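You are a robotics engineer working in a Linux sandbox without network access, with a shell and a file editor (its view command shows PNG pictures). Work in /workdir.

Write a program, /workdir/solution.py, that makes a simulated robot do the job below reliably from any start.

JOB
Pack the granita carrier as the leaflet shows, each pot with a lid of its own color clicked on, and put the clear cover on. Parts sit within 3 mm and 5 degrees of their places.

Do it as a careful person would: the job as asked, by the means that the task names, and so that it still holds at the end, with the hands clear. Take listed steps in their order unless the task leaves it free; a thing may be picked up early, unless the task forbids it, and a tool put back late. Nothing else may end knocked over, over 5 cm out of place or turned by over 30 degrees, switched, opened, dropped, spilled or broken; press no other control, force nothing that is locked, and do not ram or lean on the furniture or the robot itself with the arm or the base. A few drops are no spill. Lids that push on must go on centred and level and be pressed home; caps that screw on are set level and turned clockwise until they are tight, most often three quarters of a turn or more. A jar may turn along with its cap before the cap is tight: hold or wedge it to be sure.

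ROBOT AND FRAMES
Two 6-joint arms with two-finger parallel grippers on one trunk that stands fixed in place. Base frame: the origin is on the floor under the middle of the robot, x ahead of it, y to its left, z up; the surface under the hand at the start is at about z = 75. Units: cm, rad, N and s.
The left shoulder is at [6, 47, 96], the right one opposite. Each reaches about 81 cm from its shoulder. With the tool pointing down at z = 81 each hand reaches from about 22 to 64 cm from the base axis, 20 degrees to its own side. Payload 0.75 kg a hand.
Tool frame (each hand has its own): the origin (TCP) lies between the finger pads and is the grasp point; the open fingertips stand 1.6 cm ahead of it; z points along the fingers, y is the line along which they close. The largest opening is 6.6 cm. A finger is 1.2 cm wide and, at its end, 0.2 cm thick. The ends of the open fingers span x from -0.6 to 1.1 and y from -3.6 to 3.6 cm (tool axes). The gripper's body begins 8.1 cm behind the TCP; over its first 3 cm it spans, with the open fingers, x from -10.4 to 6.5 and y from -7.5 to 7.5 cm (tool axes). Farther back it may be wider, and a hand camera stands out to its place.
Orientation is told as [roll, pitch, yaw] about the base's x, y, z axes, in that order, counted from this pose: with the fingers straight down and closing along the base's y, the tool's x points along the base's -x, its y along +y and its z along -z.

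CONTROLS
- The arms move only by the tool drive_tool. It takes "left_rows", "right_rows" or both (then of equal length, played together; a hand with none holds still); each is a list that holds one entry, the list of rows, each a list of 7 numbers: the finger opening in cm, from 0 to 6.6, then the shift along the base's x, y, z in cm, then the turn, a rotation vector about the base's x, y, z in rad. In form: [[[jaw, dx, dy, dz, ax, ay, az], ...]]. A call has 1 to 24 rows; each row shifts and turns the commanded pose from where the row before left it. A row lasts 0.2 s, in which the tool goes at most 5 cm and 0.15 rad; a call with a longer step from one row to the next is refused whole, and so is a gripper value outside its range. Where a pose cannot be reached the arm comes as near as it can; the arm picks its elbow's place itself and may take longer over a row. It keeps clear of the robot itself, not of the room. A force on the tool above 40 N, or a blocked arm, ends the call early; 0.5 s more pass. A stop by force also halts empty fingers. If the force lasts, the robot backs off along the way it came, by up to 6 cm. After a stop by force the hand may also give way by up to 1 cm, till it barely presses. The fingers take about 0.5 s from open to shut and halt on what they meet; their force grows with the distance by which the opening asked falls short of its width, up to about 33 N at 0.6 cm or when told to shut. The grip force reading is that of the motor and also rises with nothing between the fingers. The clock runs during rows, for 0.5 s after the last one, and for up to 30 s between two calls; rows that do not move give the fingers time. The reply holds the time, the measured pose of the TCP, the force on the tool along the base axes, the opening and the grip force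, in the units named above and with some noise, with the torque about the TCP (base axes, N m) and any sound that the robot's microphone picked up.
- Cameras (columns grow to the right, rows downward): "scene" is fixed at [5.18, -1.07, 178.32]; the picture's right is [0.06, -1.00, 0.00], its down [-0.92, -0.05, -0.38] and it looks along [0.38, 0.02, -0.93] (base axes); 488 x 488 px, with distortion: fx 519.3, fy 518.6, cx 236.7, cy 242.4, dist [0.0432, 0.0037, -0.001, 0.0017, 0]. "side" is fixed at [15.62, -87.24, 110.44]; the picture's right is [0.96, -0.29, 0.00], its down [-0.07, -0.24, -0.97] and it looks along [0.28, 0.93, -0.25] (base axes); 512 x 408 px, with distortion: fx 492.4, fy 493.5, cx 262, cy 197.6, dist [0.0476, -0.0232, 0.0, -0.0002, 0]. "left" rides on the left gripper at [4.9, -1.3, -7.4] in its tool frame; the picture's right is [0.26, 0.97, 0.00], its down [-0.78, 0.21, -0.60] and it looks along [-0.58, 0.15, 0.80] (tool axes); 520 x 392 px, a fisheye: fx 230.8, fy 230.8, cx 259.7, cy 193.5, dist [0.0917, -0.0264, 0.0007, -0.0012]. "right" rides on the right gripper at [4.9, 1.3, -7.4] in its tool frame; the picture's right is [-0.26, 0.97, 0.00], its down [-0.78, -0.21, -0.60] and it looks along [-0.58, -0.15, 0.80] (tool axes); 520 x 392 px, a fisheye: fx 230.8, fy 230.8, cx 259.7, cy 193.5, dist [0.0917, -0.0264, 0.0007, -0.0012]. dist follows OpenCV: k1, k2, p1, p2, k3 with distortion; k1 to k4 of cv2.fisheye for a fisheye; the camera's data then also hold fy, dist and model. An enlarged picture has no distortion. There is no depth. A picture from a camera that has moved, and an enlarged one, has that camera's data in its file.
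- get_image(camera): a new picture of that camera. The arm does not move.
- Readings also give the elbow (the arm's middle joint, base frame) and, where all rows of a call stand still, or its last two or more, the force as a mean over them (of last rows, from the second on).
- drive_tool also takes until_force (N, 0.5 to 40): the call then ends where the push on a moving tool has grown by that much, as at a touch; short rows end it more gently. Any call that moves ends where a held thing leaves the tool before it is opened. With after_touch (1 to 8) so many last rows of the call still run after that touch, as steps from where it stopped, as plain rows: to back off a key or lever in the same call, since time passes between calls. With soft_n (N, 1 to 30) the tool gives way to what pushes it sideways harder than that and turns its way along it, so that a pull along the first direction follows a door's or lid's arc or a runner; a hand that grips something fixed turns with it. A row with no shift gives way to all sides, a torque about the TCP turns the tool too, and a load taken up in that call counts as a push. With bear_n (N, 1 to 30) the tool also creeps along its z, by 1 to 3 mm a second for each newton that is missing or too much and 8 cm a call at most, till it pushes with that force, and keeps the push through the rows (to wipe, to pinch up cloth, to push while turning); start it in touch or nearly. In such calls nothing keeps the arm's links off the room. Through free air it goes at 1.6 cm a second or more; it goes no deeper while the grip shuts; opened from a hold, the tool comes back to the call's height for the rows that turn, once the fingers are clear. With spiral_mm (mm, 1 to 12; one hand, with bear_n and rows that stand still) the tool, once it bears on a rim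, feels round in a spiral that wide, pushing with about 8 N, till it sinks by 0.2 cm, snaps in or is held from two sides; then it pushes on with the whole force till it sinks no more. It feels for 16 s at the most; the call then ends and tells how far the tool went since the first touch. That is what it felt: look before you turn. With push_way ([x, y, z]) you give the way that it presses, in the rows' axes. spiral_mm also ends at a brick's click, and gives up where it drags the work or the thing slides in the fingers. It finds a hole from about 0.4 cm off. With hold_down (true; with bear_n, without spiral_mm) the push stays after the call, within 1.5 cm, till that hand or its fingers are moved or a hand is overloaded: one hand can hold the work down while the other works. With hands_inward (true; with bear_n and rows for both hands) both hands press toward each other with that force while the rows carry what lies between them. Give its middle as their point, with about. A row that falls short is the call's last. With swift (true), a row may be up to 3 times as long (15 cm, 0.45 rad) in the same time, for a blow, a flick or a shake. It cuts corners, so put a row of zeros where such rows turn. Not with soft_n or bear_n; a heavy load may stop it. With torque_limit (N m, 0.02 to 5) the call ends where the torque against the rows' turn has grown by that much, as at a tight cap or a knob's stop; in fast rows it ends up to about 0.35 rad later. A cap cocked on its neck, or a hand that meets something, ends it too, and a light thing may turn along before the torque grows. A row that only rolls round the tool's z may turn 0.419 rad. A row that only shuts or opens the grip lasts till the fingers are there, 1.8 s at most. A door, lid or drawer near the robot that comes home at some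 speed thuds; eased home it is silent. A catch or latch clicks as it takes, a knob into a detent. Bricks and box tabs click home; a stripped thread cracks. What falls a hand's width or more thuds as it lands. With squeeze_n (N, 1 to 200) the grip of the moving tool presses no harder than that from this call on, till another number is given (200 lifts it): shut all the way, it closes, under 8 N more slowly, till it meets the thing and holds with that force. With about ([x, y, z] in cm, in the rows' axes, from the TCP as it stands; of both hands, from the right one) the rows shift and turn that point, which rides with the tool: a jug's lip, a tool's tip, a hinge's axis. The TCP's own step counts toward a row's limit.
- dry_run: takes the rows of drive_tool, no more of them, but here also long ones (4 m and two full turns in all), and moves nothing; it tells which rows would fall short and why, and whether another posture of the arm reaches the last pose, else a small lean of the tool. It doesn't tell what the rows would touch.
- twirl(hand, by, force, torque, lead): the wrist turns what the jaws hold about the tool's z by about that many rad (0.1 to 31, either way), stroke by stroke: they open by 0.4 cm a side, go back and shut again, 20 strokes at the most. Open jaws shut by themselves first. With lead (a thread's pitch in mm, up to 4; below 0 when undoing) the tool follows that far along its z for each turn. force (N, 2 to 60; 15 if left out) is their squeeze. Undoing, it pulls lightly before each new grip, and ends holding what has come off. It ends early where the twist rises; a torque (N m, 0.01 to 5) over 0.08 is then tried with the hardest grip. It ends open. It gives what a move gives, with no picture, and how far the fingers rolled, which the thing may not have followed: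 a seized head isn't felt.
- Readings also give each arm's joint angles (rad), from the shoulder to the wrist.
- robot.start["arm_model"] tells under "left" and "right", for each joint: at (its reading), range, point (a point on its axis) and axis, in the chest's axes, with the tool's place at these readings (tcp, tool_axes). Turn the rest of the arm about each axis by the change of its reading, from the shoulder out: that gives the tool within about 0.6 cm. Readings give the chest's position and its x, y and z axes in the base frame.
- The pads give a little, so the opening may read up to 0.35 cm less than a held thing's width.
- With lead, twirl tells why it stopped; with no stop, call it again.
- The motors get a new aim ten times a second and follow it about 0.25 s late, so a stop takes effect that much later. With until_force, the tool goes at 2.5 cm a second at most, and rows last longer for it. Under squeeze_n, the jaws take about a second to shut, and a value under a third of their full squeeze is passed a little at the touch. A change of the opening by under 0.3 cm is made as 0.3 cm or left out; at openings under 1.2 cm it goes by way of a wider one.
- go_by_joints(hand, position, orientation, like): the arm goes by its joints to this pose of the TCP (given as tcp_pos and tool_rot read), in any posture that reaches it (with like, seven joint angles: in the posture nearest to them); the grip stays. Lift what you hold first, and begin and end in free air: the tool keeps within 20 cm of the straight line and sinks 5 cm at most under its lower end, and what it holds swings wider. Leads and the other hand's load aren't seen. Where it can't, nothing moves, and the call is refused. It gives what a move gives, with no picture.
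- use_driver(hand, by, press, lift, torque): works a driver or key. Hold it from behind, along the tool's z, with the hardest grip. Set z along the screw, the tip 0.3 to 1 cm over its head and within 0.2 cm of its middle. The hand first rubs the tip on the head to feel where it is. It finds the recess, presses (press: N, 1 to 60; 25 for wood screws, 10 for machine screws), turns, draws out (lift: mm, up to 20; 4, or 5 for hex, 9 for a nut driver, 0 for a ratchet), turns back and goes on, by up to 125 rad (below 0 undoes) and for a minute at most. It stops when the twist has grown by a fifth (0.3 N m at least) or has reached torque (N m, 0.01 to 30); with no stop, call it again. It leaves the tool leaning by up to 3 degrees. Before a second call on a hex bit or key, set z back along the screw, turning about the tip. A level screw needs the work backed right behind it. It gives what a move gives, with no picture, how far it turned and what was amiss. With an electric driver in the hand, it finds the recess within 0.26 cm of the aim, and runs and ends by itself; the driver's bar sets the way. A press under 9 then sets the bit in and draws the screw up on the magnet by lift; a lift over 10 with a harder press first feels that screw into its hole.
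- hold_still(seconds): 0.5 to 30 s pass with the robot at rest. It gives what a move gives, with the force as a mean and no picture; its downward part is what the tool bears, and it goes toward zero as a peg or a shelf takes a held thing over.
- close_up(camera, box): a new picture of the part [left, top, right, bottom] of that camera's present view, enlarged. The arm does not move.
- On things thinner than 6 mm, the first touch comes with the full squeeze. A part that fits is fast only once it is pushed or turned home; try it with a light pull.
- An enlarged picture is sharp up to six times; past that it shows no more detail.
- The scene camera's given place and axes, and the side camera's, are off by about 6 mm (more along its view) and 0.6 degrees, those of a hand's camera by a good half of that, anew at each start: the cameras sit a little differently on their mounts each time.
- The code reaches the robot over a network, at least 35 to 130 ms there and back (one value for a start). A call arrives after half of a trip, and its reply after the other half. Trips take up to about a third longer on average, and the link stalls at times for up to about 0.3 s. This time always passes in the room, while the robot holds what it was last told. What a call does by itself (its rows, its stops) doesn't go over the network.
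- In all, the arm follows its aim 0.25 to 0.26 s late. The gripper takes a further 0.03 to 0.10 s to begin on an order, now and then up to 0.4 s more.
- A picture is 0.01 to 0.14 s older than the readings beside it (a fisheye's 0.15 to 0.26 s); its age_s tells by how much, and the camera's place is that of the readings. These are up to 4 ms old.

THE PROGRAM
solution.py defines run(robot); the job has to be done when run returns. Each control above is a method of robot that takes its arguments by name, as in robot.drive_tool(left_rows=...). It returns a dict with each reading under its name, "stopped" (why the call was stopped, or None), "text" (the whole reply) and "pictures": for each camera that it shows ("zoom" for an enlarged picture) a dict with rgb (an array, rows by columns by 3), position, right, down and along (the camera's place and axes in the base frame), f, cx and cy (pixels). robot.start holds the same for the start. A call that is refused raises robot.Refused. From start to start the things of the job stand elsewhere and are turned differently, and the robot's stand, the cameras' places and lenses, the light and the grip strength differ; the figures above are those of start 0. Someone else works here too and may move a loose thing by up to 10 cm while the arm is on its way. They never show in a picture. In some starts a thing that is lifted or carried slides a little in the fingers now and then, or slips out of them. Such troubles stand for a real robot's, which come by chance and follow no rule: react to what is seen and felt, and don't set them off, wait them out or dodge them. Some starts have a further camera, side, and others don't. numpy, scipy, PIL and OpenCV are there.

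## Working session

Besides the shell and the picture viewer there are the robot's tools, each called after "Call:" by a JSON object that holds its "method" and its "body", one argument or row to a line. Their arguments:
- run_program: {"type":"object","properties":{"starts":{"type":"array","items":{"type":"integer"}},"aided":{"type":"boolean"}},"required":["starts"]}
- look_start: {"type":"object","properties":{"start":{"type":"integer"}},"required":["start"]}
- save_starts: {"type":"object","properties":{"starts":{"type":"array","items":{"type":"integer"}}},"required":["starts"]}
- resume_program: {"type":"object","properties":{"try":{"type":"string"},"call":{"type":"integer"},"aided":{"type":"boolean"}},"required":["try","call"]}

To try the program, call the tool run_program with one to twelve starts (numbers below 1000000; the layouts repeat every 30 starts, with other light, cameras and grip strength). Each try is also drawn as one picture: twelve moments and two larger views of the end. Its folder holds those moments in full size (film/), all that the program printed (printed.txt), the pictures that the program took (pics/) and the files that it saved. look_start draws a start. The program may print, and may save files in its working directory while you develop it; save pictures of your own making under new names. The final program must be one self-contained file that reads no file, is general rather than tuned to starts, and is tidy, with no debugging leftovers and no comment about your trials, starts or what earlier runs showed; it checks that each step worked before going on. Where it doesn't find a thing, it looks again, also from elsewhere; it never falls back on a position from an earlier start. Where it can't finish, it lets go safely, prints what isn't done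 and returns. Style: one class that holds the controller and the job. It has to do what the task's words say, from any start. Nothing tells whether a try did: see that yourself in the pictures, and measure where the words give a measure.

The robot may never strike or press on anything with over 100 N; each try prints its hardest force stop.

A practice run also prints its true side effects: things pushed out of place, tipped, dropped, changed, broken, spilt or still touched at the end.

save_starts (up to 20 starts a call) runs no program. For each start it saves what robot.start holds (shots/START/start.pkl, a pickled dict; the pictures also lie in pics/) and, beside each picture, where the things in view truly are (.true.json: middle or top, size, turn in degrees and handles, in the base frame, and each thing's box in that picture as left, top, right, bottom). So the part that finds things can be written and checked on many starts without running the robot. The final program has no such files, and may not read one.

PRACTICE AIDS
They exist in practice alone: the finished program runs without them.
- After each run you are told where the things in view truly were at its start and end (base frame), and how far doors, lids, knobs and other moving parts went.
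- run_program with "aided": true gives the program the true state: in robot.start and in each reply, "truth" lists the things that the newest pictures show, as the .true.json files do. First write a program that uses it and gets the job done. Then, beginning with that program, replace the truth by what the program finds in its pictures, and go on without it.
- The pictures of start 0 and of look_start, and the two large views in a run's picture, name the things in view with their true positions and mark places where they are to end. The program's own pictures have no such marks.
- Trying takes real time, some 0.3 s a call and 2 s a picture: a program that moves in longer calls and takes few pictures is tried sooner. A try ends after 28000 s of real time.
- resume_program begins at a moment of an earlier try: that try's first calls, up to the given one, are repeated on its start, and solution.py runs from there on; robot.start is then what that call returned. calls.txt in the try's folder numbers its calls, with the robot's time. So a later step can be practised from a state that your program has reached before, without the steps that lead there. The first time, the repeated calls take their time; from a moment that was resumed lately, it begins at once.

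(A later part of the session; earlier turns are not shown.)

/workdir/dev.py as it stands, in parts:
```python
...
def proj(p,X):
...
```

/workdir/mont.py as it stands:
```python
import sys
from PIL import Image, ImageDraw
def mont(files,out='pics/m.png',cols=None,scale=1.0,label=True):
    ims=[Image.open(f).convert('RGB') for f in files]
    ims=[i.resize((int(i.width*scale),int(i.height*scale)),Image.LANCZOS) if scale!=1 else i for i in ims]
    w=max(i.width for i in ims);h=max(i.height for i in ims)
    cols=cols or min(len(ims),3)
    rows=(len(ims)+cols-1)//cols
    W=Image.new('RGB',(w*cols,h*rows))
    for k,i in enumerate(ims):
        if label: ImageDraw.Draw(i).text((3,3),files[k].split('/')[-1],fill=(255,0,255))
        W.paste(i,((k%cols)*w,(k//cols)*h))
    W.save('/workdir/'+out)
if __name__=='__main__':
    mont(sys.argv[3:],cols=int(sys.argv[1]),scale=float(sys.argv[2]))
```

View /workdir/pics/m.png

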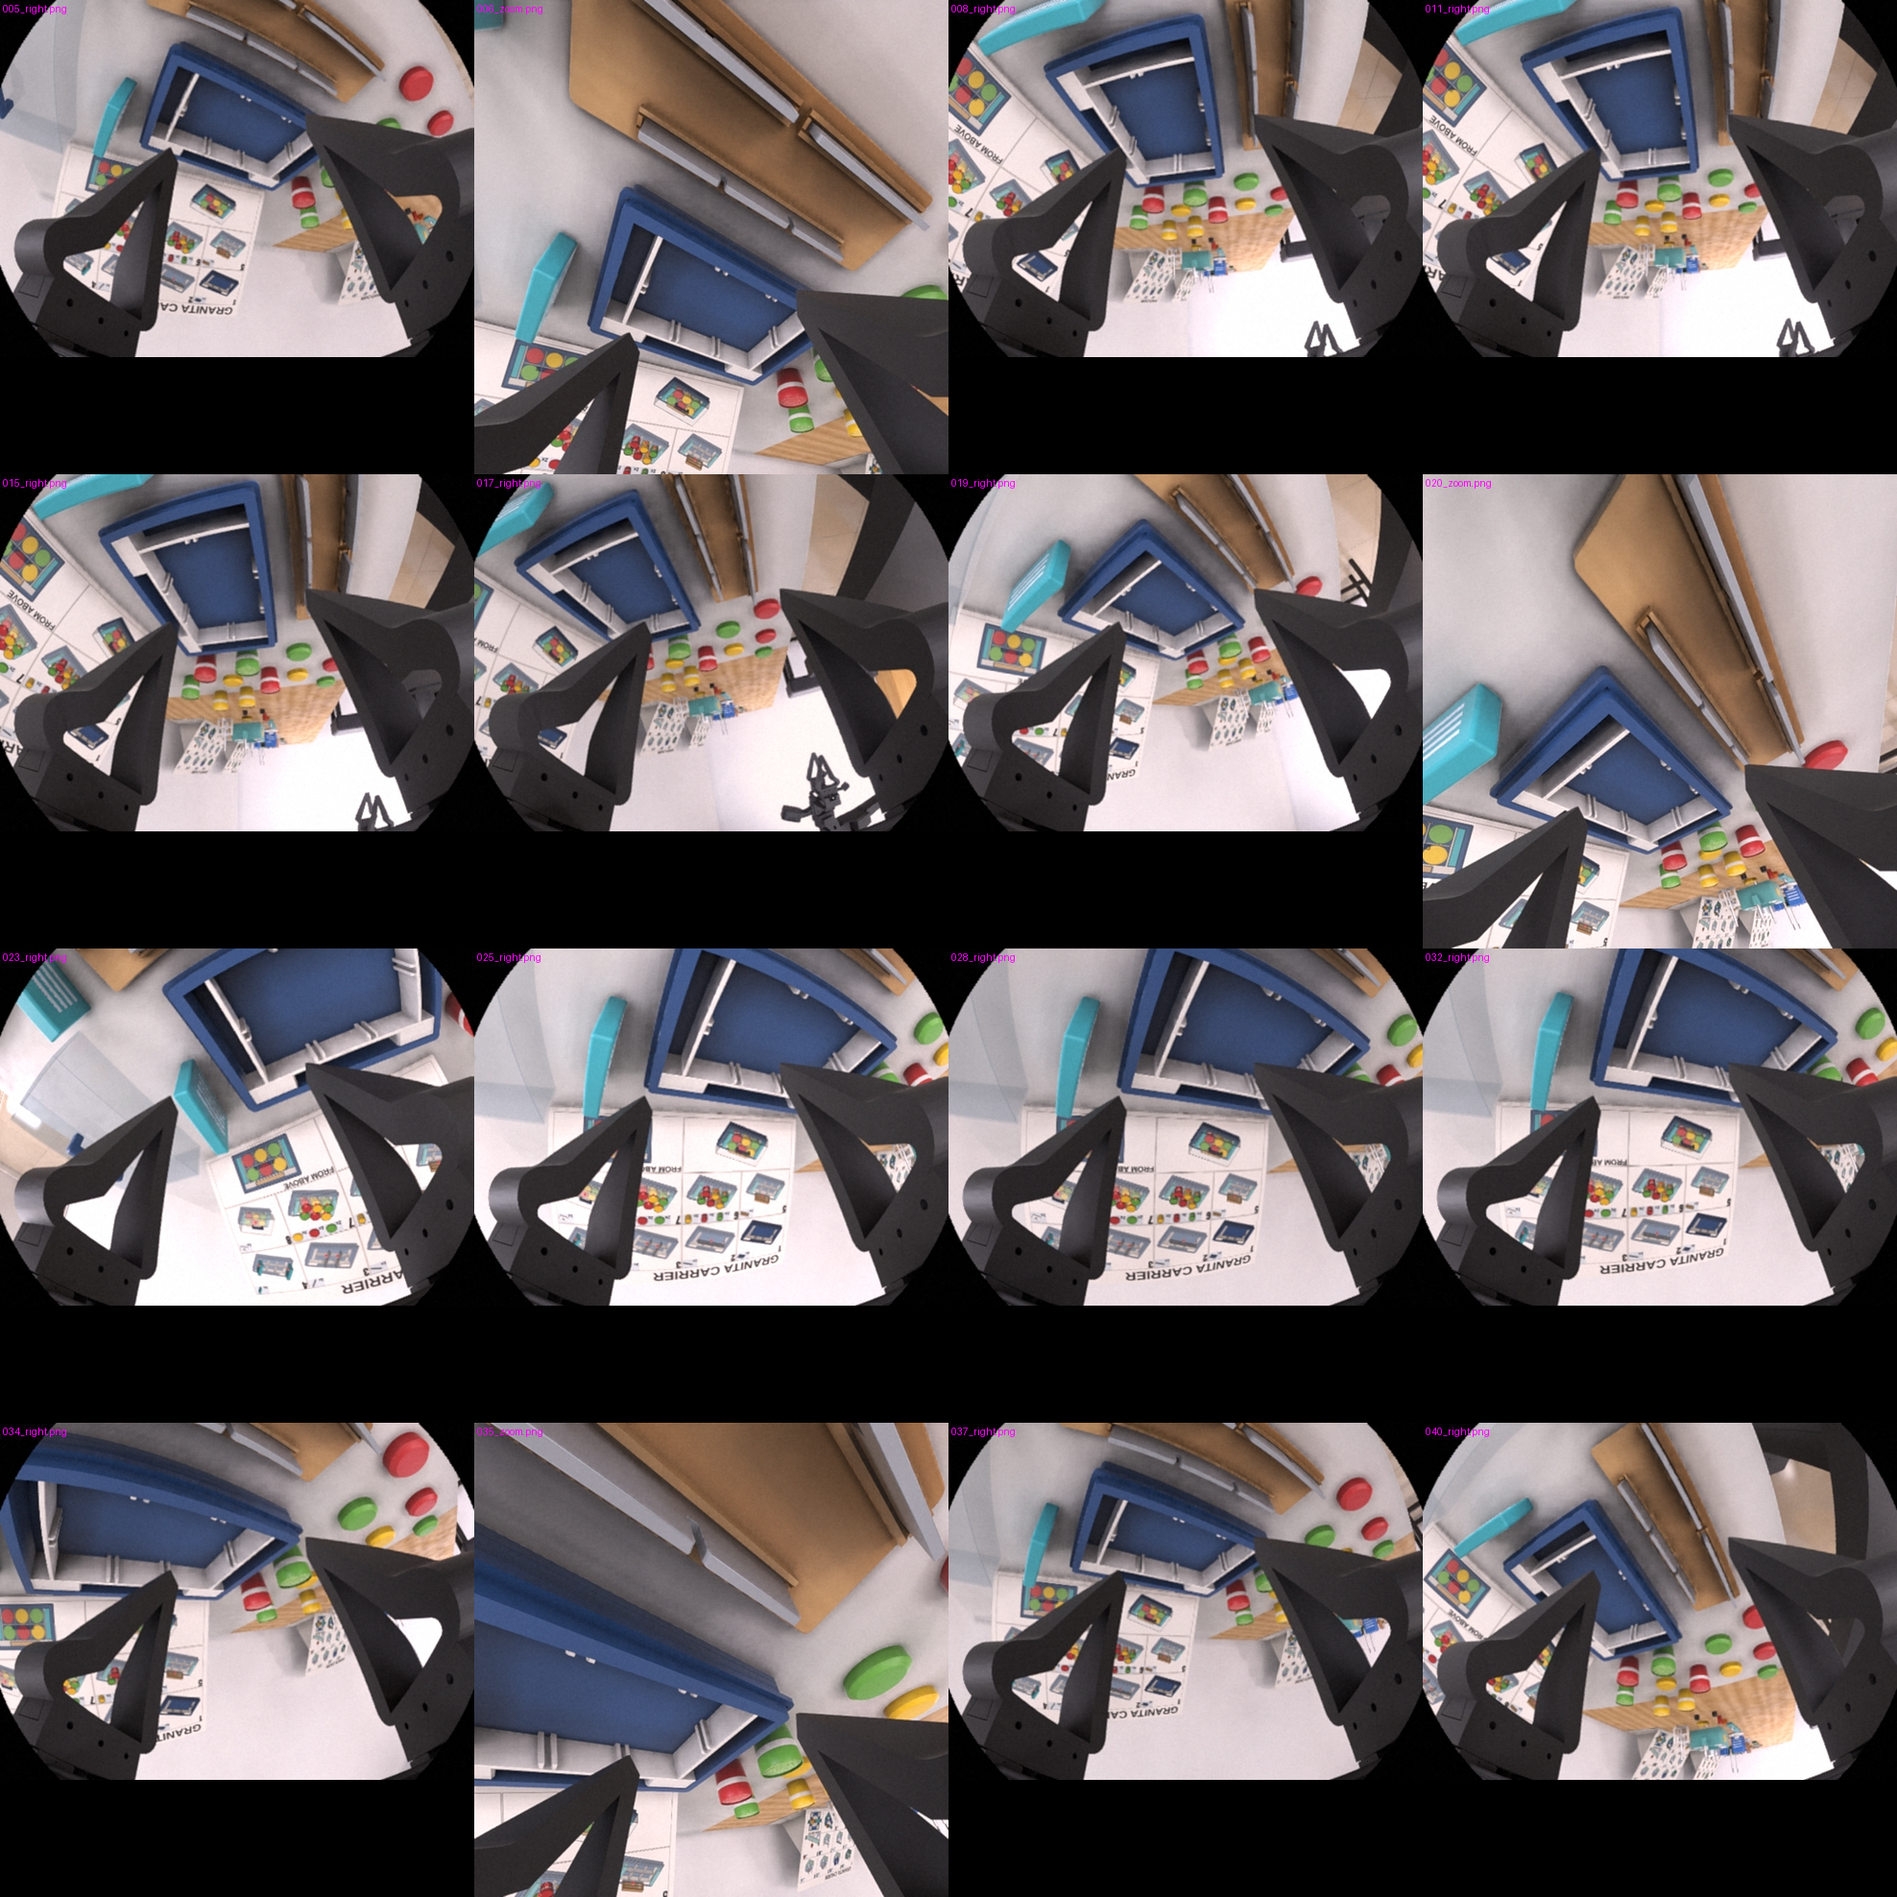

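```bash
cd /workdir; cat > t1.py <<'E'
import pickle,numpy as np,cv2,json
from dev import *
L=pickle.load(open('runs/005_start8/log.pkl','rb'))['log']
p=[r for r in L if r['tag']=='zoomscene'][0]['pictures']['zoom']
im=p['rgb']
print(p['f'],p['position'])
cv2.imwrite('pics/a.png',cv2.resize(im[:,:,::-1],None,fx=2,fy=2,interpolation=cv2.INTER_CUBIC))
b=(im[...,2].astype(int)-im[...,0]>-8).astype(np.uint8)
n,lab,st,_=cv2.connectedComponentsWithStats(b); k=1+np.argmax(st[1:,4])
yy,xx=np.nonzero(lab==k)
d=np.outer((xx-p['cx'])/p['f'],p['right'])+np.outer((yy-p['cy'])/p['f'],p['down'])+p['along']
P=p['position']+d*((78.5-p['position'][2])/d[:,2])[:,None]
rc=cv2.minAreaRect(P[:,:2].astype(np.float32)); print(rc)
a=np.radians(-93); a=np.radians(((rc[2]+135)%90)-135); print(np.degrees(a))
s=60
X,Y=np.meshgrid(np.arange(-14*s,14*s)/s,np.arange(9.5*s,-9.5*s,-1)/s)
W=np.stack([rc[0][0]+X*np.cos(a)-Y*np.sin(a),rc[0][1]+X*np.sin(a)+Y*np.cos(a),X*0+79],-1)
uv=proj(p,W.reshape(-1,3)).reshape(X.shape+(2,)).astype(np.float32)
o=cv2.remap(im,uv[...,0],uv[...,1],cv2.INTER_CUBIC)[:,:,::-1].copy()
for x in range(-14,15):
    for y in range(-9,10): cv2.circle(o,(int((x+14)*s),int((9.5-y)*s)),2 if x%5 and y%5 else 4,(0,0,255),-1)
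cv2.imwrite('pics/m.png',o)
im=cv2.imread('runs/003_start0/pics/006_zoom.png')
src=np.float32([[163,255],[470,259],[439,437],[143,432]])/1.3
H=cv2.getPerspectiveTransform(src,np.float32([[14-12.7,9.5-8.4],[14+12.7,9.5-8.4],[14+12.7,9.5+8.4],[14-12.7,9.5+8.4]])*40)
o=cv2.warpPerspective(im,H,(28*40,19*40),flags=cv2.INTER_CUBIC)
for x in range(-14,15):
    for y in range(-9,10): cv2.circle(o,(int((x+14)*40),int((9.5-y)*40)),1 if x%5 and y%5 else 3,(0,0,255),-1)
cv2.imwrite('pics/a.png',o)
E
python3 t1.py
```

```text
2163.2 [ 55.4   -1.05 225.4 ]
((54.6215705871582, 2.8371524810791016), (25.196401596069336, 16.61020851135254), 86.85859680175781)
-93.14140319824219
```

View /workdir/pics/m.png

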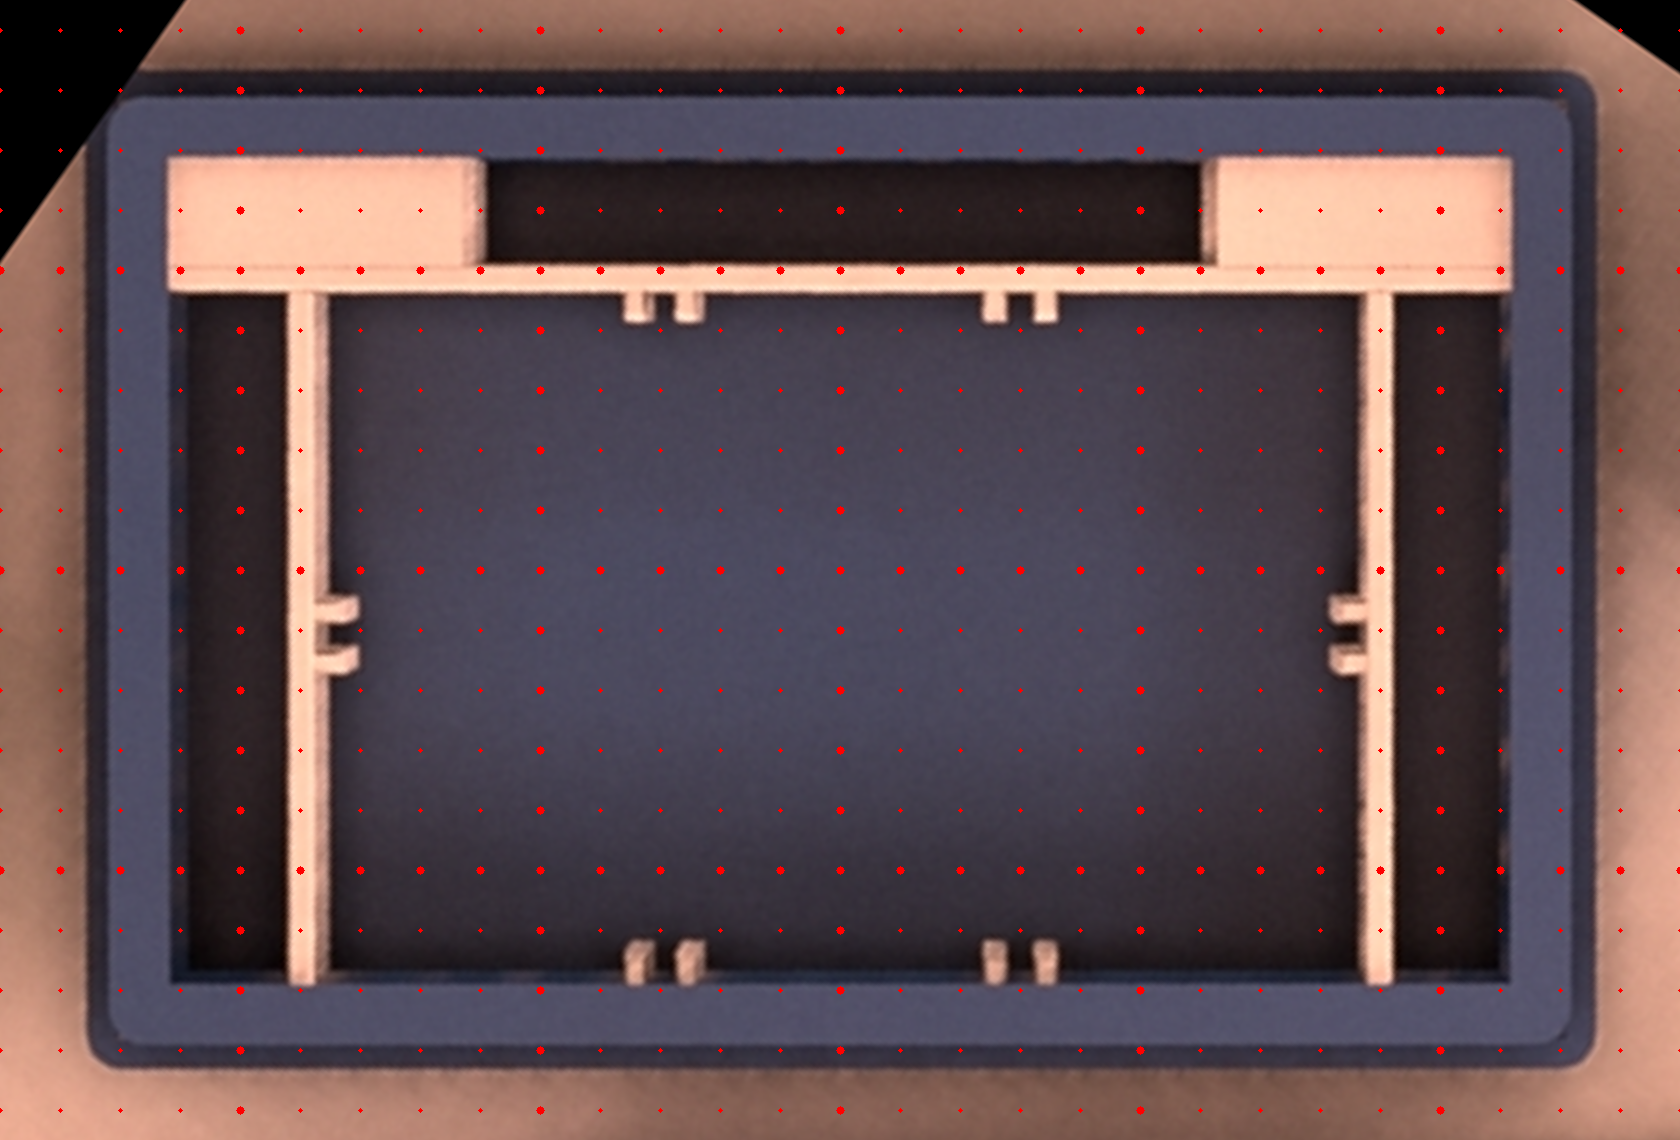

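View /workdir/pics/a.png

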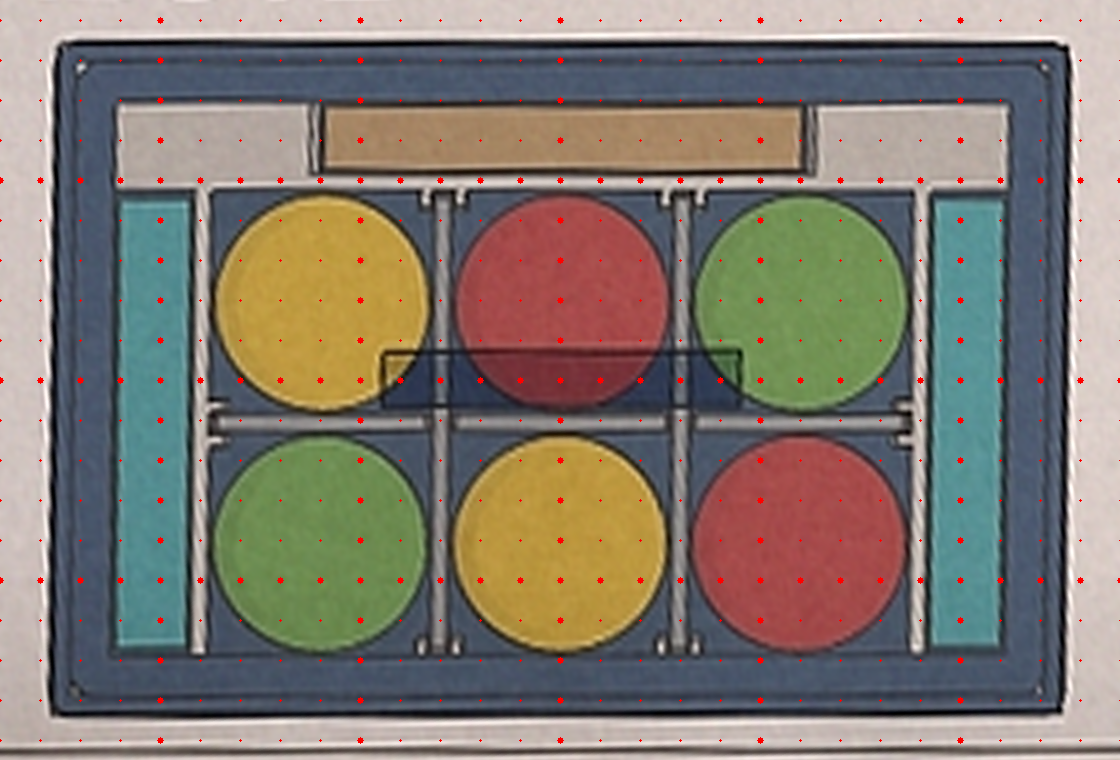

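```bash
cd /workdir; python3 mont.py 6 0.62 $(for i in $(seq 0 29); do echo shots/$i/pics/000_$( [ $((i%2)) = 0 ] && echo right || echo left).png; done)
```

```text
(no output)
```

View /workdir/pics/m.png

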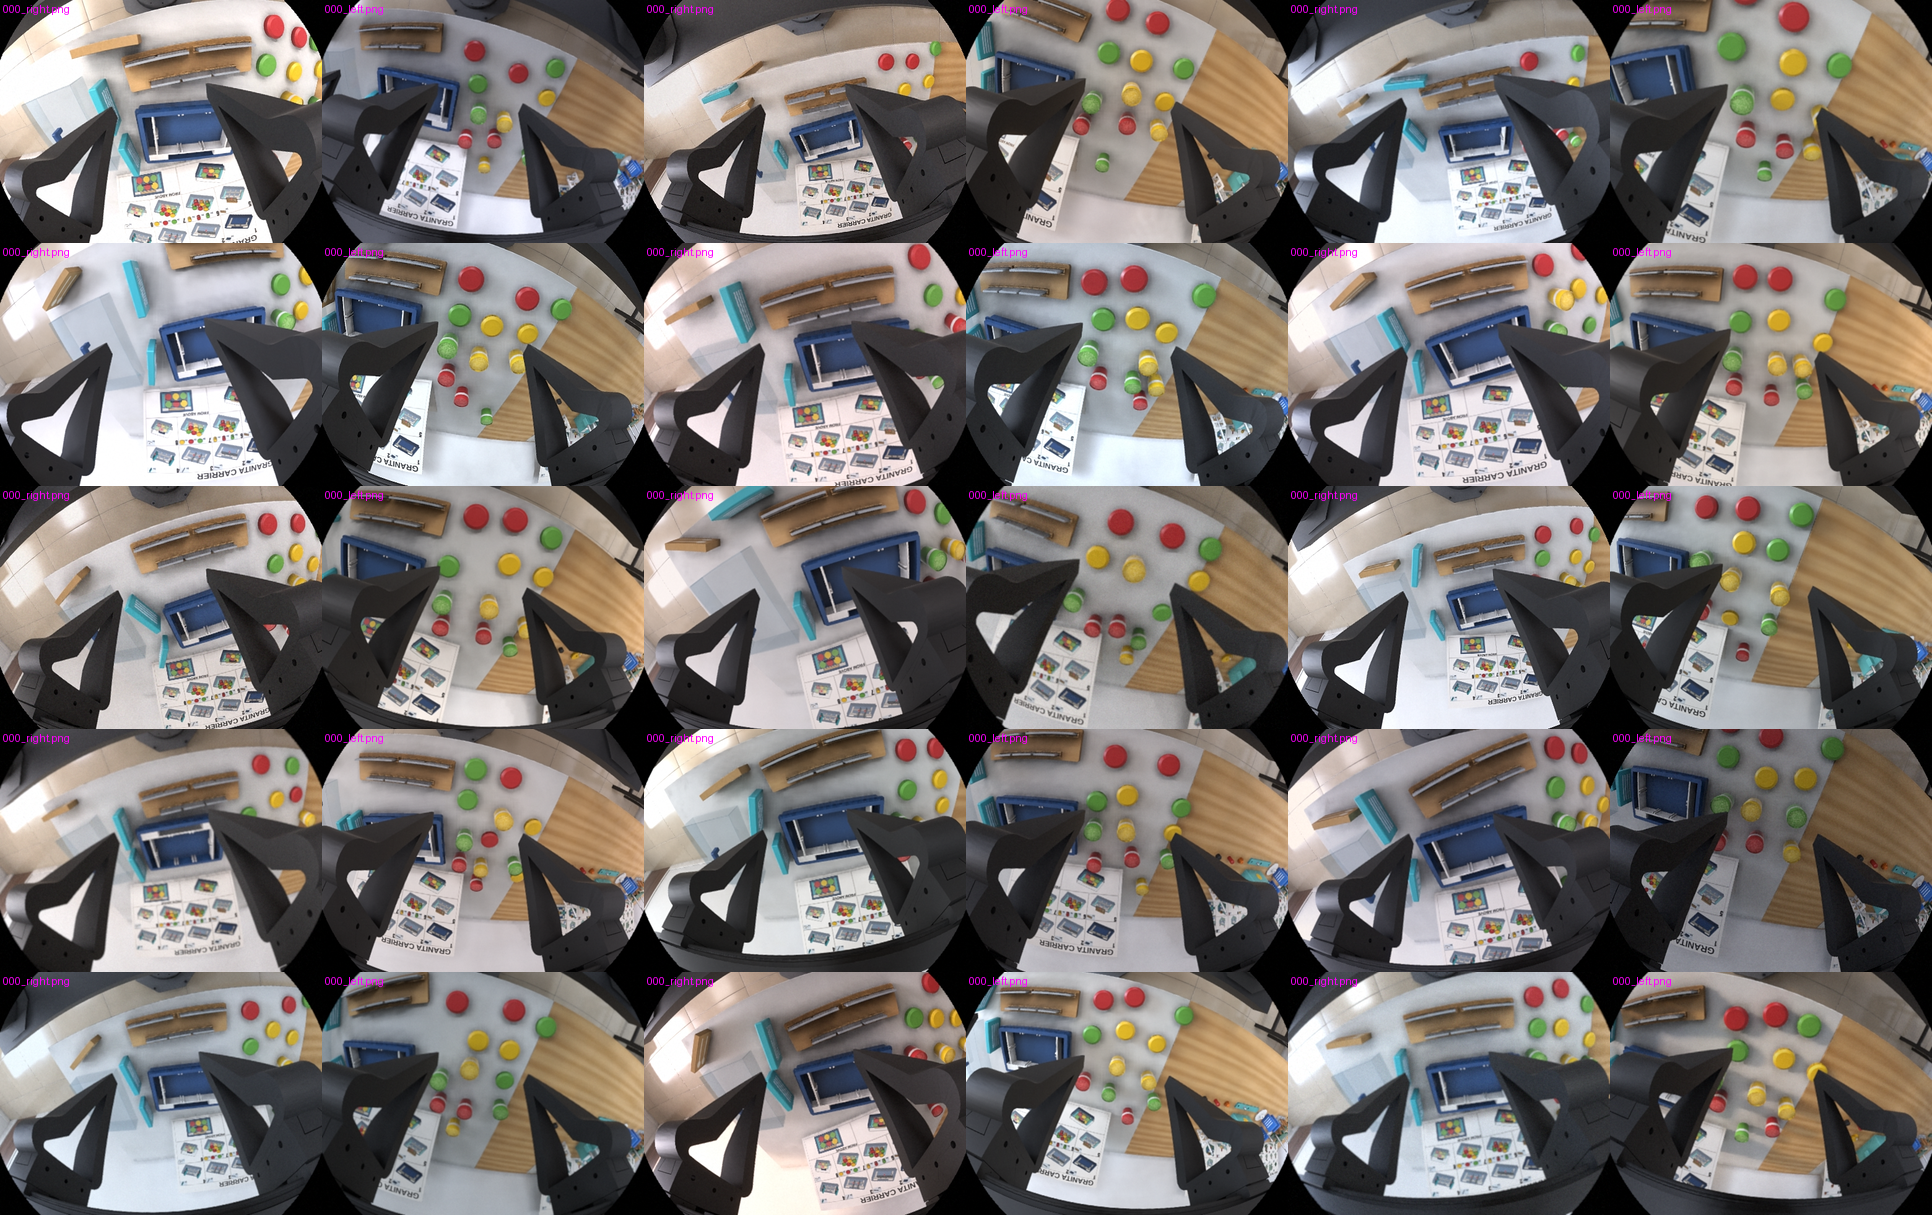

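```bash
mkdir -p /workdir/src; cd /workdir/src; cat > a_geometry.py <<'E'
import itertools
from types import SimpleNamespace as Record

import cv2
import numpy as np
from scipy.ndimage import map_coordinates, gaussian_filter1d
from scipy.spatial import ConvexHull
from scipy.spatial.transform import Rotation

# ----------------------------------------------------------------------------
# Rigid motions (cm, rad); a pose is a 4 x 4 matrix
# ----------------------------------------------------------------------------

DEG = np.pi / 180


def pose(shift=(0, 0, 0), turn=(0, 0, 0)):
    T = np.eye(4)
    T[:3, :3] = cv2.Rodrigues(np.array(turn, float))[0]
    T[:3, 3] = shift
    return T


def planar(x, y, z, yaw=0.0):
    return pose((x, y, z), (0, 0, yaw))


def inverse(T):
    out = np.eye(4)
    out[:3, :3] = T[:3, :3].T
    out[:3, 3] = -T[:3, :3].T @ T[:3, 3]
    return out


def apply(T, points):
    return np.asarray(points, float) @ T[:3, :3].T + T[:3, 3]


def turn_of(T):
    return Rotation.from_matrix(T[:3, :3]).as_rotvec()


def twist(T):
    return np.r_[T[:3, 3], turn_of(T)]


def gap(A, B):
    """Shift and turn, in the outer frame, that lead from pose A to pose B."""
    return np.r_[B[:3, 3] - A[:3, 3], turn_of(B @ inverse(A))]


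def nudged(T, step):
    """Pose T after a shift and a turn about its own origin, given in the outer frame."""
    out = pose(turn=step[3:]) @ T
    out[:3, 3] = T[:3, 3] + step[:3]
    return out


def raised(T, height):
    return pose((0, 0, height)) @ T


def yaw_of(T):
    return np.arctan2(T[1, 0], T[0, 0])


def tilt_of(T):
    return np.arccos(np.clip(T[2, 2], -1, 1))


def wrapped(angle, period=2 * np.pi):
    return (angle + period / 2) % period - period / 2


def norm(v):
    return np.linalg.norm(v, axis=-1)


def spread(shift, turn):
    """Six standard deviations from a shift (cm) and a turn (degrees), each one or three values."""
    return np.r_[np.broadcast_to(shift, 3), np.broadcast_to(turn, 3) * DEG]


def frame(T, parent=None, **more):
    return Record(T=T, parent=parent, **more)


def chain(node):
    return [] if node is None else [node] + chain(node.parent)


def world(node):
    return node.T if node.parent is None else world(node.parent) @ node.T

E
cat > b_shapes.py <<'E'

# ----------------------------------------------------------------------------
# Shapes: every thing is a list of coloured convex solids
# ----------------------------------------------------------------------------

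PAINT = dict(table=(185, 185, 185), white=(225, 225, 222), blue=(48, 76, 125), teal=(55, 165, 170),
             wood=(180, 135, 80), grey=(150, 155, 165), red=(185, 50, 55), green=(90, 160, 60),
             yellow=(215, 170, 40), black=(50, 50, 52))
PAINTS = list(PAINT)
LOG_PAINT = np.log(np.array(list(PAINT.values())) + 12.0)


def solid(paint, corners, pitch=0.35):
    """A convex solid with its face planes and with points spaced along its edges."""
    hull = ConvexHull(np.array(corners, float))
    points, tangents, faces = [], [], []
    for face, (triangle, others) in enumerate(zip(hull.simplices, hull.neighbors)):
        for k, other in enumerate(others):
            normals = hull.equations[[face, other], :3]
            if other > face and normals[0] @ normals[1] < 0.99995:
                a, b = hull.points[np.delete(triangle, k)]
                count = max(1, round(norm(b - a) / pitch))
                points += list(a + np.outer((np.arange(count) + 0.5) / count, b - a))
                tangents += [(b - a) / norm(b - a)] * count
                faces += [normals] * count
    vertices = hull.points[hull.vertices]
    middle = (vertices.min(0) + vertices.max(0)) / 2
    distinct = np.unique(hull.equations.round(4) + 0.0, axis=0, return_index=True)[1]
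    return Record(paint=PAINTS.index(paint), planes=hull.equations[distinct], vertices=vertices,
                  middle=middle, radius=norm(vertices - middle).max(), points=np.array(points),
                  tangents=np.array(tangents), faces=np.array(faces))


def block(paint, xs, ys, zs, bevel=(0, 0, 0)):
    """A box whose upper edges across x and y and whose upright edges may be bevelled."""
    (x0, x1), (y0, y1), (z0, z1), (bx, by, bz) = sorted(xs), sorted(ys), zs, bevel
    corners = []
    for z, dx, dy in ((z0, 0, 0), (z1 - max(bx, by), 0, 0), (z1, bx, by)):
        for (x, sx), (y, sy) in itertools.product(((x0 + dx, 1), (x1 - dx, -1)), ((y0 + dy, 1), (y1 - dy, -1))):
            corners += [(x + sx * bz * a, y + sy * bz * b, z) for a, b in ((0, 1), (0.3, 0.3), (1, 0))]
    return solid(paint, np.unique(np.round(corners, 4), axis=0))


def turned(paint, *rings):
    """A round solid from (radius, height) rings."""
    angles = np.arange(32) * np.pi / 16
    return solid(paint, [(1.003 * r * np.cos(a), 1.003 * r * np.sin(a), z) for r, z in rings for a in angles], 0.45)


def cast(things, origin, rays):
    """Depth, paint and owner of what each ray from the origin meets first."""
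    depth = np.full(len(rays), np.inf)
    paint = np.zeros(len(rays), int)
    owner = np.full(len(rays), -1)
    for index, thing in enumerate(things):
        back = inverse(world(thing))
        start, ways = apply(back, origin), rays @ back[:3, :3].T
        for part in thing.shape:
            offset = part.middle - start
            near = np.flatnonzero(offset @ offset - np.maximum(ways @ offset, 0) ** 2 < part.radius ** 2)
            if not len(near):
                continue
            rate = part.planes[:, :3] @ ways[near].T
            rate[rate == 0] = 1e-12
            cross = -(part.planes[:, :3] @ start + part.planes[:, 3])[:, None] / rate
            enter = np.where(rate < 0, cross, -np.inf).max(0)
            hit = (enter > 0) & (enter < np.where(rate > 0, cross, np.inf).min(0)) & (enter < depth[near])
            depth[near[hit]], paint[near[hit]], owner[near[hit]] = enter[hit], part.paint, index
    return depth, paint, owner

E
cat > d_vision.py <<'E'

# ----------------------------------------------------------------------------
# Cameras, and fitting the outlines of shapes to their pictures
# ----------------------------------------------------------------------------

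def camera_pose(picture):
    T = np.eye(4)
    T[:3, :3] = Rotation.from_matrix(np.c_[picture["right"], picture["down"], picture["along"]]).as_matrix()
    T[:3, 3] = picture["position"]
    return T


def make_view(picture, camera):
    rgb = picture["rgb"].astype(np.float32)
    return Record(camera=camera, rgb=rgb, size=np.array(rgb.shape[1::-1]), dist=picture.get("dist"),
                  focal=np.array([picture["f"], picture.get("fy", picture["f"])]),
                  centre=np.array([picture["cx"], picture["cy"]]), fisheye=picture.get("model") == "fisheye")


def fisheye_radius(k, angle):
    return angle * np.polyval([k[3], k[2], k[1], k[0], 1], angle ** 2)


def distorted(k, xy):
    x, y = xy[..., 0], xy[..., 1]
    r2 = np.minimum(x * x + y * y, 1.0)
    gain = np.polyval([k[4], k[1], k[0], 1], r2)
    return np.stack([x * gain + 2 * k[2] * x * y + k[3] * (r2 + 2 * x * x),
                     y * gain + 2 * k[3] * x * y + k[2] * (r2 + 2 * y * y)], -1)


def project(view, points):
    """Pixels of points that are given in the camera's frame."""
    if view.fisheye:
        r = np.maximum(norm(points[..., :2]), 1e-9)
        angle = np.minimum(np.arctan2(r, points[..., 2]), 1.6)
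        xy = points[..., :2] * (fisheye_radius(view.dist, angle) / r)[..., None]
    else:
        xy = points[..., :2] / np.maximum(points[..., 2:], 1e-3)
        if view.dist is not None:
            xy = distorted(view.dist, xy)
    return xy * view.focal + view.centre


def pixels(view, points):
    return project(view, apply(inverse(world(view.camera)), points))


def sight(view, uv):
    """Unit rays, in the base frame, through pixels."""
    xy = (uv - view.centre) / view.focal
    if view.fisheye:
        r, table = np.maximum(norm(xy), 1e-9), np.linspace(0, 1.6, 400)
        angle = np.interp(r, fisheye_radius(view.dist, table), table)
        rays = np.c_[xy * (np.sin(angle) / r)[:, None], np.cos(angle)]
    else:
        ideal = xy
        for _ in range(0 if view.dist is None else 4):
            ideal = ideal + xy - distorted(view.dist, ideal)
        rays = np.c_[ideal, np.ones(len(xy))]
    return rays / norm(rays)[:, None] @ world(view.camera)[:3, :3].T


def in_picture(view, uv, margin=3):
    inside = ((uv > margin) & (uv < view.size - 1 - margin)).all(-1)
    return inside & (norm((uv - view.centre) / view.focal) < 1.12) if view.fisheye else inside


def outline(view, thing, things):
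    """The visible outline points of a thing, with the change of colour that is expected across each."""
    T, eye = world(thing), world(view.camera)[:3, 3]
    local_eye = apply(inverse(T), eye)
    rows = []
    for part in thing.shape:
        facing = np.einsum("nki,ni->nk", part.faces, local_eye - part.points) > 0
        rim = facing[:, 0] != facing[:, 1]
        rows.append(np.c_[part.points[rim], part.tangents[rim], part.faces[rim].sum(1), np.full(rim.sum(), part.paint)])
    rows = np.vstack(rows)
    rows = rows[in_picture(view, pixels(view, apply(T, rows[:, :3])))]
    uv, along, out = (pixels(view, apply(T, rows[:, :3] + step)) for step in (0, 0.01 * rows[:, 3:6], 0.01 * rows[:, 6:9]))
    normal = (along - uv)[:, ::-1] * [1, -1]
    normal *= (np.sign(((out - uv) * normal).sum(1)) / np.maximum(norm(normal), 1e-9))[:, None]
    reach = norm(apply(T, rows[:, :3]) - eye)
    probes = np.vstack([uv + offset * normal for offset in (-2.0, -0.3, 0.3, 2.5)])
    depth, paint, owner = (a.reshape(4, -1) for a in cast(things, eye, sight(view, probes)))
    own = [t is thing for t in things].index(True)
    keep = ((owner[1] == own) & (paint[0] == rows[:, 9]) & (paint[1] == rows[:, 9]) & (paint[2] == paint[3])
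            & (depth[1] > reach - 0.6) & (depth[2] > reach - 0.15))
    change = LOG_PAINT[paint[2]] - LOG_PAINT[paint[1]]
    change -= 0.6 * change.mean(1, keepdims=True)
    keep &= norm(change) > 0.2
    return rows[keep, :3], uv[keep], normal[keep], change[keep]


def trace(view, thing, things, reach, most=500):
    """For outline points of a thing: the best three edges that the picture has across each."""
    found = outline(view, thing, things)
    chosen = np.linspace(0, len(found[0]) - 1, min(most, len(found[0]))).astype(int)
    points, uv, normal, change = (a[chosen] for a in found)
    if not len(points):
        return None
    steps = np.arange(-reach - 3, reach + 3.01, 0.5)
    grid = uv[:, None] + steps[:, None] * normal[:, None]
    side = (normal[:, ::-1] * [1, -1])[:, None]
    colours = sum(cv2.remap(view.rgb, (grid + k * side).astype(np.float32), None, cv2.INTER_LINEAR,
                            borderMode=cv2.BORDER_REPLICATE) for k in (-1, 0, 1)) / 3
    slope = 2 * gaussian_filter1d(colours, 1.6, axis=1, order=1)
    log_slope = slope / (gaussian_filter1d(colours, 4.0, axis=1) + 12)
    log_slope -= 0.6 * log_slope.mean(2, keepdims=True)
    size = norm(change)[:, None]
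    response = np.einsum("nkc,nc->nk", log_slope, change) / size
    likeness = np.clip(response / (norm(log_slope) + 1e-6), 0, 1)
    quality = np.clip(response / size / 0.14, 0, 1) * likeness ** 3
    strength = norm(slope) * (response > 0) * likeness
    left, mid, right = strength[:, :-2], strength[:, 1:-1], strength[:, 2:]
    peak = (mid > left) & (mid >= right) & in_picture(view, grid[:, 1:-1], 1) & (abs(steps[1:-1]) <= reach + 1)
    score = np.where(peak & (quality[:, 1:-1] > 0.2), quality[:, 1:-1], 0)
    offset = steps[1:-1] + 0.25 * (left - right) / np.minimum(left - 2 * mid + right, -1e-6)
    best = np.argsort(-score * (1 - 0.3 * abs(steps[1:-1]) / reach), axis=1)[:, :3]
    score, offset = np.take_along_axis(score, best, 1), np.take_along_axis(offset, best, 1)
    return Record(view=view, thing=thing, points=points, normal=normal, score=score,
                  across=(uv * normal).sum(1)[:, None] + np.where(score > 0, offset, 0))


def misfit(edges, free):
    """Distances (px) from outline points to their edges, and the derivatives by the free frames."""
    view, T = edges.view, world(edges.thing)
    eye = world(view.camera)
    points = apply(T, edges.points)
    local = apply(inverse(eye), points)
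    level = (project(view, local + 0.002 * np.r_[np.zeros((1, 3)), np.eye(3)][:, None]) * edges.normal).sum(2)
    gradient = (level[1:] - level[0]).T / 0.002 @ eye[:3, :3].T
    J = np.zeros((len(points), 6 * len(free)))
    for k, (node, _) in enumerate(free):
        sign = any(node is n for n in chain(edges.thing)) - any(node is n for n in chain(view.camera))
        if sign:
            N = world(node)
            moment = np.cross(points - N[:3, 3], gradient)
            J[:, 6 * k:6 * k + 6] = sign * np.c_[gradient @ N[:3, :3], moment @ N[:3, :3]]
    return edges.across - level[0][:, None], J


def fit(views, targets, things, free, reaches=(12, 5, 3)):
    """Moves the free frames, each within its spread, till the targets' outlines lie on the pictures' edges.

    Returns the information matrix of the frames and, per target, how much of its outline was found.
    """
    origins = [node.T.copy() for node, _ in free]
    prior = np.diag(np.concatenate([1 / np.maximum(sigma, 1e-5) ** 2 for _, sigma in free]))
    for reach in reaches:
        traces = [edges for view in views for thing in targets if (edges := trace(view, thing, things, reach))]
        for width in np.geomspace(0.6 * reach, max(0.2 * reach, 0.7), 5):
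            H = prior.copy()
            g = prior @ np.concatenate([twist(inverse(node.T) @ T) for (node, _), T in zip(free, origins)])
            for edges in traces:
                error, J = misfit(edges, free)
                belief = edges.score * np.exp(-0.5 * (error / width) ** 2)
                belief /= belief.sum(1, keepdims=True) + 0.15
                weight = 1 / (1.0 + 0.5 * width ** 2)
                H += weight * J.T @ (J * belief.sum(1)[:, None])
                g += weight * J.T @ (belief * error).sum(1)
            step = np.linalg.solve(H, g).reshape(-1, 6)
            for (node, _), move in zip(free, step):
                node.T = node.T @ pose(move[:3], move[3:])
    tally = np.zeros((len(targets), 2))
    for edges in traces:
        close = (abs(misfit(edges, free)[0]) < 1.2) & (edges.score > 0)
        tally[[t is edges.thing for t in targets].index(True)] += close.any(1).sum(), len(close)
    return Record(information=H, found=tally[:, 0], share=tally[:, 0] / np.maximum(tally[:, 1], 1), traces=traces)

E
cd ..; cat > lib.py <<'E'
import glob,sys
for _f in sorted(glob.glob('/workdir/src/[a-f]_*.py')): exec(compile(open(_f).read(),_f,'exec'))
np.set_printoptions(precision=3,suppress=True,linewidth=170)
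def draw(view,res=None,targets=None,things=None,s=2):
    im=cv2.resize(np.clip(view.rgb,0,255).astype(np.uint8)[:,:,::-1],None,fx=s,fy=s,interpolation=cv2.INTER_CUBIC)
    def dot(u,c): cv2.circle(im,tuple(np.round(((u+.5)*s-.5)*4).astype(int)),4,c,-1,cv2.LINE_AA,2)
    if res is not None:
        for e in res.traces:
            if e.view is not view: continue
            uv=pixels(view,apply(world(e.thing),e.points)); ok=((abs(misfit(e,[])[0])<1.2)&(e.score>0)).any(1)
            for u,o in zip(uv,ok): dot(u,(0,255,0) if o else (255,0,255))
    for t in targets or []:
        for u in outline(view,t,things)[1]: dot(u,(0,255,255))
    return im
def sheet(ims,cols=2,out='/workdir/pics/m.png'):
    h=max(i.shape[0] for i in ims);w=max(i.shape[1] for i in ims);rows=(len(ims)+cols-1)//cols
    W=np.zeros((rows*h,cols*w,3),np.uint8)
    for k,i in enumerate(ims): W[k//cols*h:k//cols*h+i.shape[0],k%cols*w:k%cols*w+i.shape[1]]=i
    cv2.imwrite(out,W)
E
cat > models0.py <<'E'
from lib import *
CP=dict(ax=12.2,ay=7.9,top=4.2,bx=12.7,by=8.4,b0=2.4,b1=3.0,ix=11.2,iy=6.9,floor=0.4,w0=4.7,w1=5.1,wt=4.0,s0=8.8,s1=9.2,st=4.0,blk=6.1,rt=3.6,slot=0.24,rib=0.59,rl=0.6,wb=0.1,bb=0.25)
def carrier_shape(**kw):
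    c=Record(**{**CP,**kw}); S=[block('blue',(-c.ix,c.ix),(-c.iy,c.iy),(0,c.floor))]
    def ring(x,y,z0,z1):
        r=0.6
        for s in(-1,1):
            S.append(solid('blue',[(s*a,t*b,z) for t in(-1,1) for z in(z0,z1) for a,b in((c.ix,y),(x-r,y),(x-.3*r,y-.3*r),(x,y-r))]))
            S.append(block('blue',(-c.ix,c.ix),(s*c.iy,s*y),(z0,z1)))
    ring(c.ax,c.ay,0,c.top); ring(c.bx,c.by,c.b0,c.b1)
    S.append(block('white',(-c.ix,c.ix),(c.w0,c.w1),(c.floor,c.wt),(0,c.wb,0)))
    for s in(-1,1):
        S.append(block('white',(s*c.s0,s*c.s1),(-c.iy,c.w0),(c.floor,c.st),(c.wb,0,0)))
        S.append(solid('white',[(s*x,y,z) for y in(c.w1,c.iy) for x,z in((c.ix,c.floor),(c.ix,c.wt),(c.blk,c.floor),(c.blk,c.wt-c.bb),(c.blk+c.bb,c.wt))]))
        for t in(-1,1):
            S.append(block('white',(s*c.s0,s*(c.s0-c.rl)),(-1.1+t*c.slot,-1.1+t*c.rib),(c.floor,c.rt),(0,0.1,0)))
            for y0,y1 in((c.w0,c.w0-c.rl),(-c.iy,-c.iy+c.rl)):
                S.append(block('white',(3*s+t*c.slot,3*s+t*c.rib),(y0,y1),(c.floor,c.rt),(0.1,0,0)))
    return S
FP=dict(xc=0.25,tw=0.6,tz=1.6,tt=0.2,bw=2.2,bt=2.2,bz=-4.2,pad=0.0)
def finger_shape(s,**kw):
    c=Record(**{**FP,**kw})
    tip=solid('black',[(c.xc+a*w,s*y,z) for a in(-1,1) for w,y,z in((c.tw,c.pad,c.tz),(c.tw,c.tt,c.tz),(c.bw,0,c.bz),(c.bw,c.bt,c.bz))],0.15)
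    return [tip]
def finger_root(s):
    return [block('black',(-2.8,3.3),(-0.3*s,2.9*s),(-7.0,-3.0))]
E
cat > t2.py <<'E'
import pickle,time
from models0 import *
L=pickle.load(open('runs/005_start8/log.pkl','rb'))['log']
car=frame(planar(52.2,2.2,75,-93.1*DEG),shape=carrier_shape())
R0=np.diag([-1.,1,-1])
def toolT(r,h):
    T=np.eye(4);T[:3,:3]=Rotation.from_euler('xyz',r[h+'_tool_rot']).as_matrix()@R0;T[:3,3]=r[h+'_tcp_pos'];return T
ims=[]
for k,r in enumerate(L):
    if r['tag']=='go': last=r
    if r['tag'] in('right','left') and k%31<2 and len(ims)<6:
        h=r['tag'];p=r['pictures'][h]
        tool=frame(toolT(last,h)); cam=frame(inverse(tool.T)@camera_pose(p),tool)
        F=[frame(pose((0,s*3.3,0)),tool,shape=finger_shape(s)) for s in(-1,1)]
        G=[frame(np.eye(4),f,shape=finger_root(s)) for s,f in zip((-1,1),F)]
        v=make_view(p,cam); things=[car]+F+G
        t=time.time();T0=tool.T.copy()
        res=fit([v],[car],things,[(tool,spread(1.0,4))],(30,20,12,5,3))
        print(k,h,time.time()-t,res.found,res.share,gap(T0,tool.T)*[1,1,1,57,57,57])
        ims.append(draw(v,res,F,things,s=1.8))
sheet(ims)
E
python3 t2.py
```

```text
32 right 0.31430482864379883 [360.] [0.748] [-0.309  0.706 -0.077  0.288 -2.134 -0.112]
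62 right 0.3084251880645752 [325.] [0.696] [-0.469  0.534 -0.293 -0.114 -3.386 -1.312]
93 right 0.2816319465637207 [269.] [0.747] [ 0.109  0.283 -0.267 -0.74  -1.928 -0.762]
124 right 0.3099513053894043 [272.] [0.725] [-0.136  0.565 -0.318 -0.684 -2.253 -0.845]
156 left 0.22733521461486816 [183.] [0.647] [-0.179 -1.08  -0.098  2.778 -0.04  -1.923]
187 left 0.2922966480255127 [398.] [0.807] [-0.666 -0.44  -0.322 -0.116 -1.726 -1.892]
```

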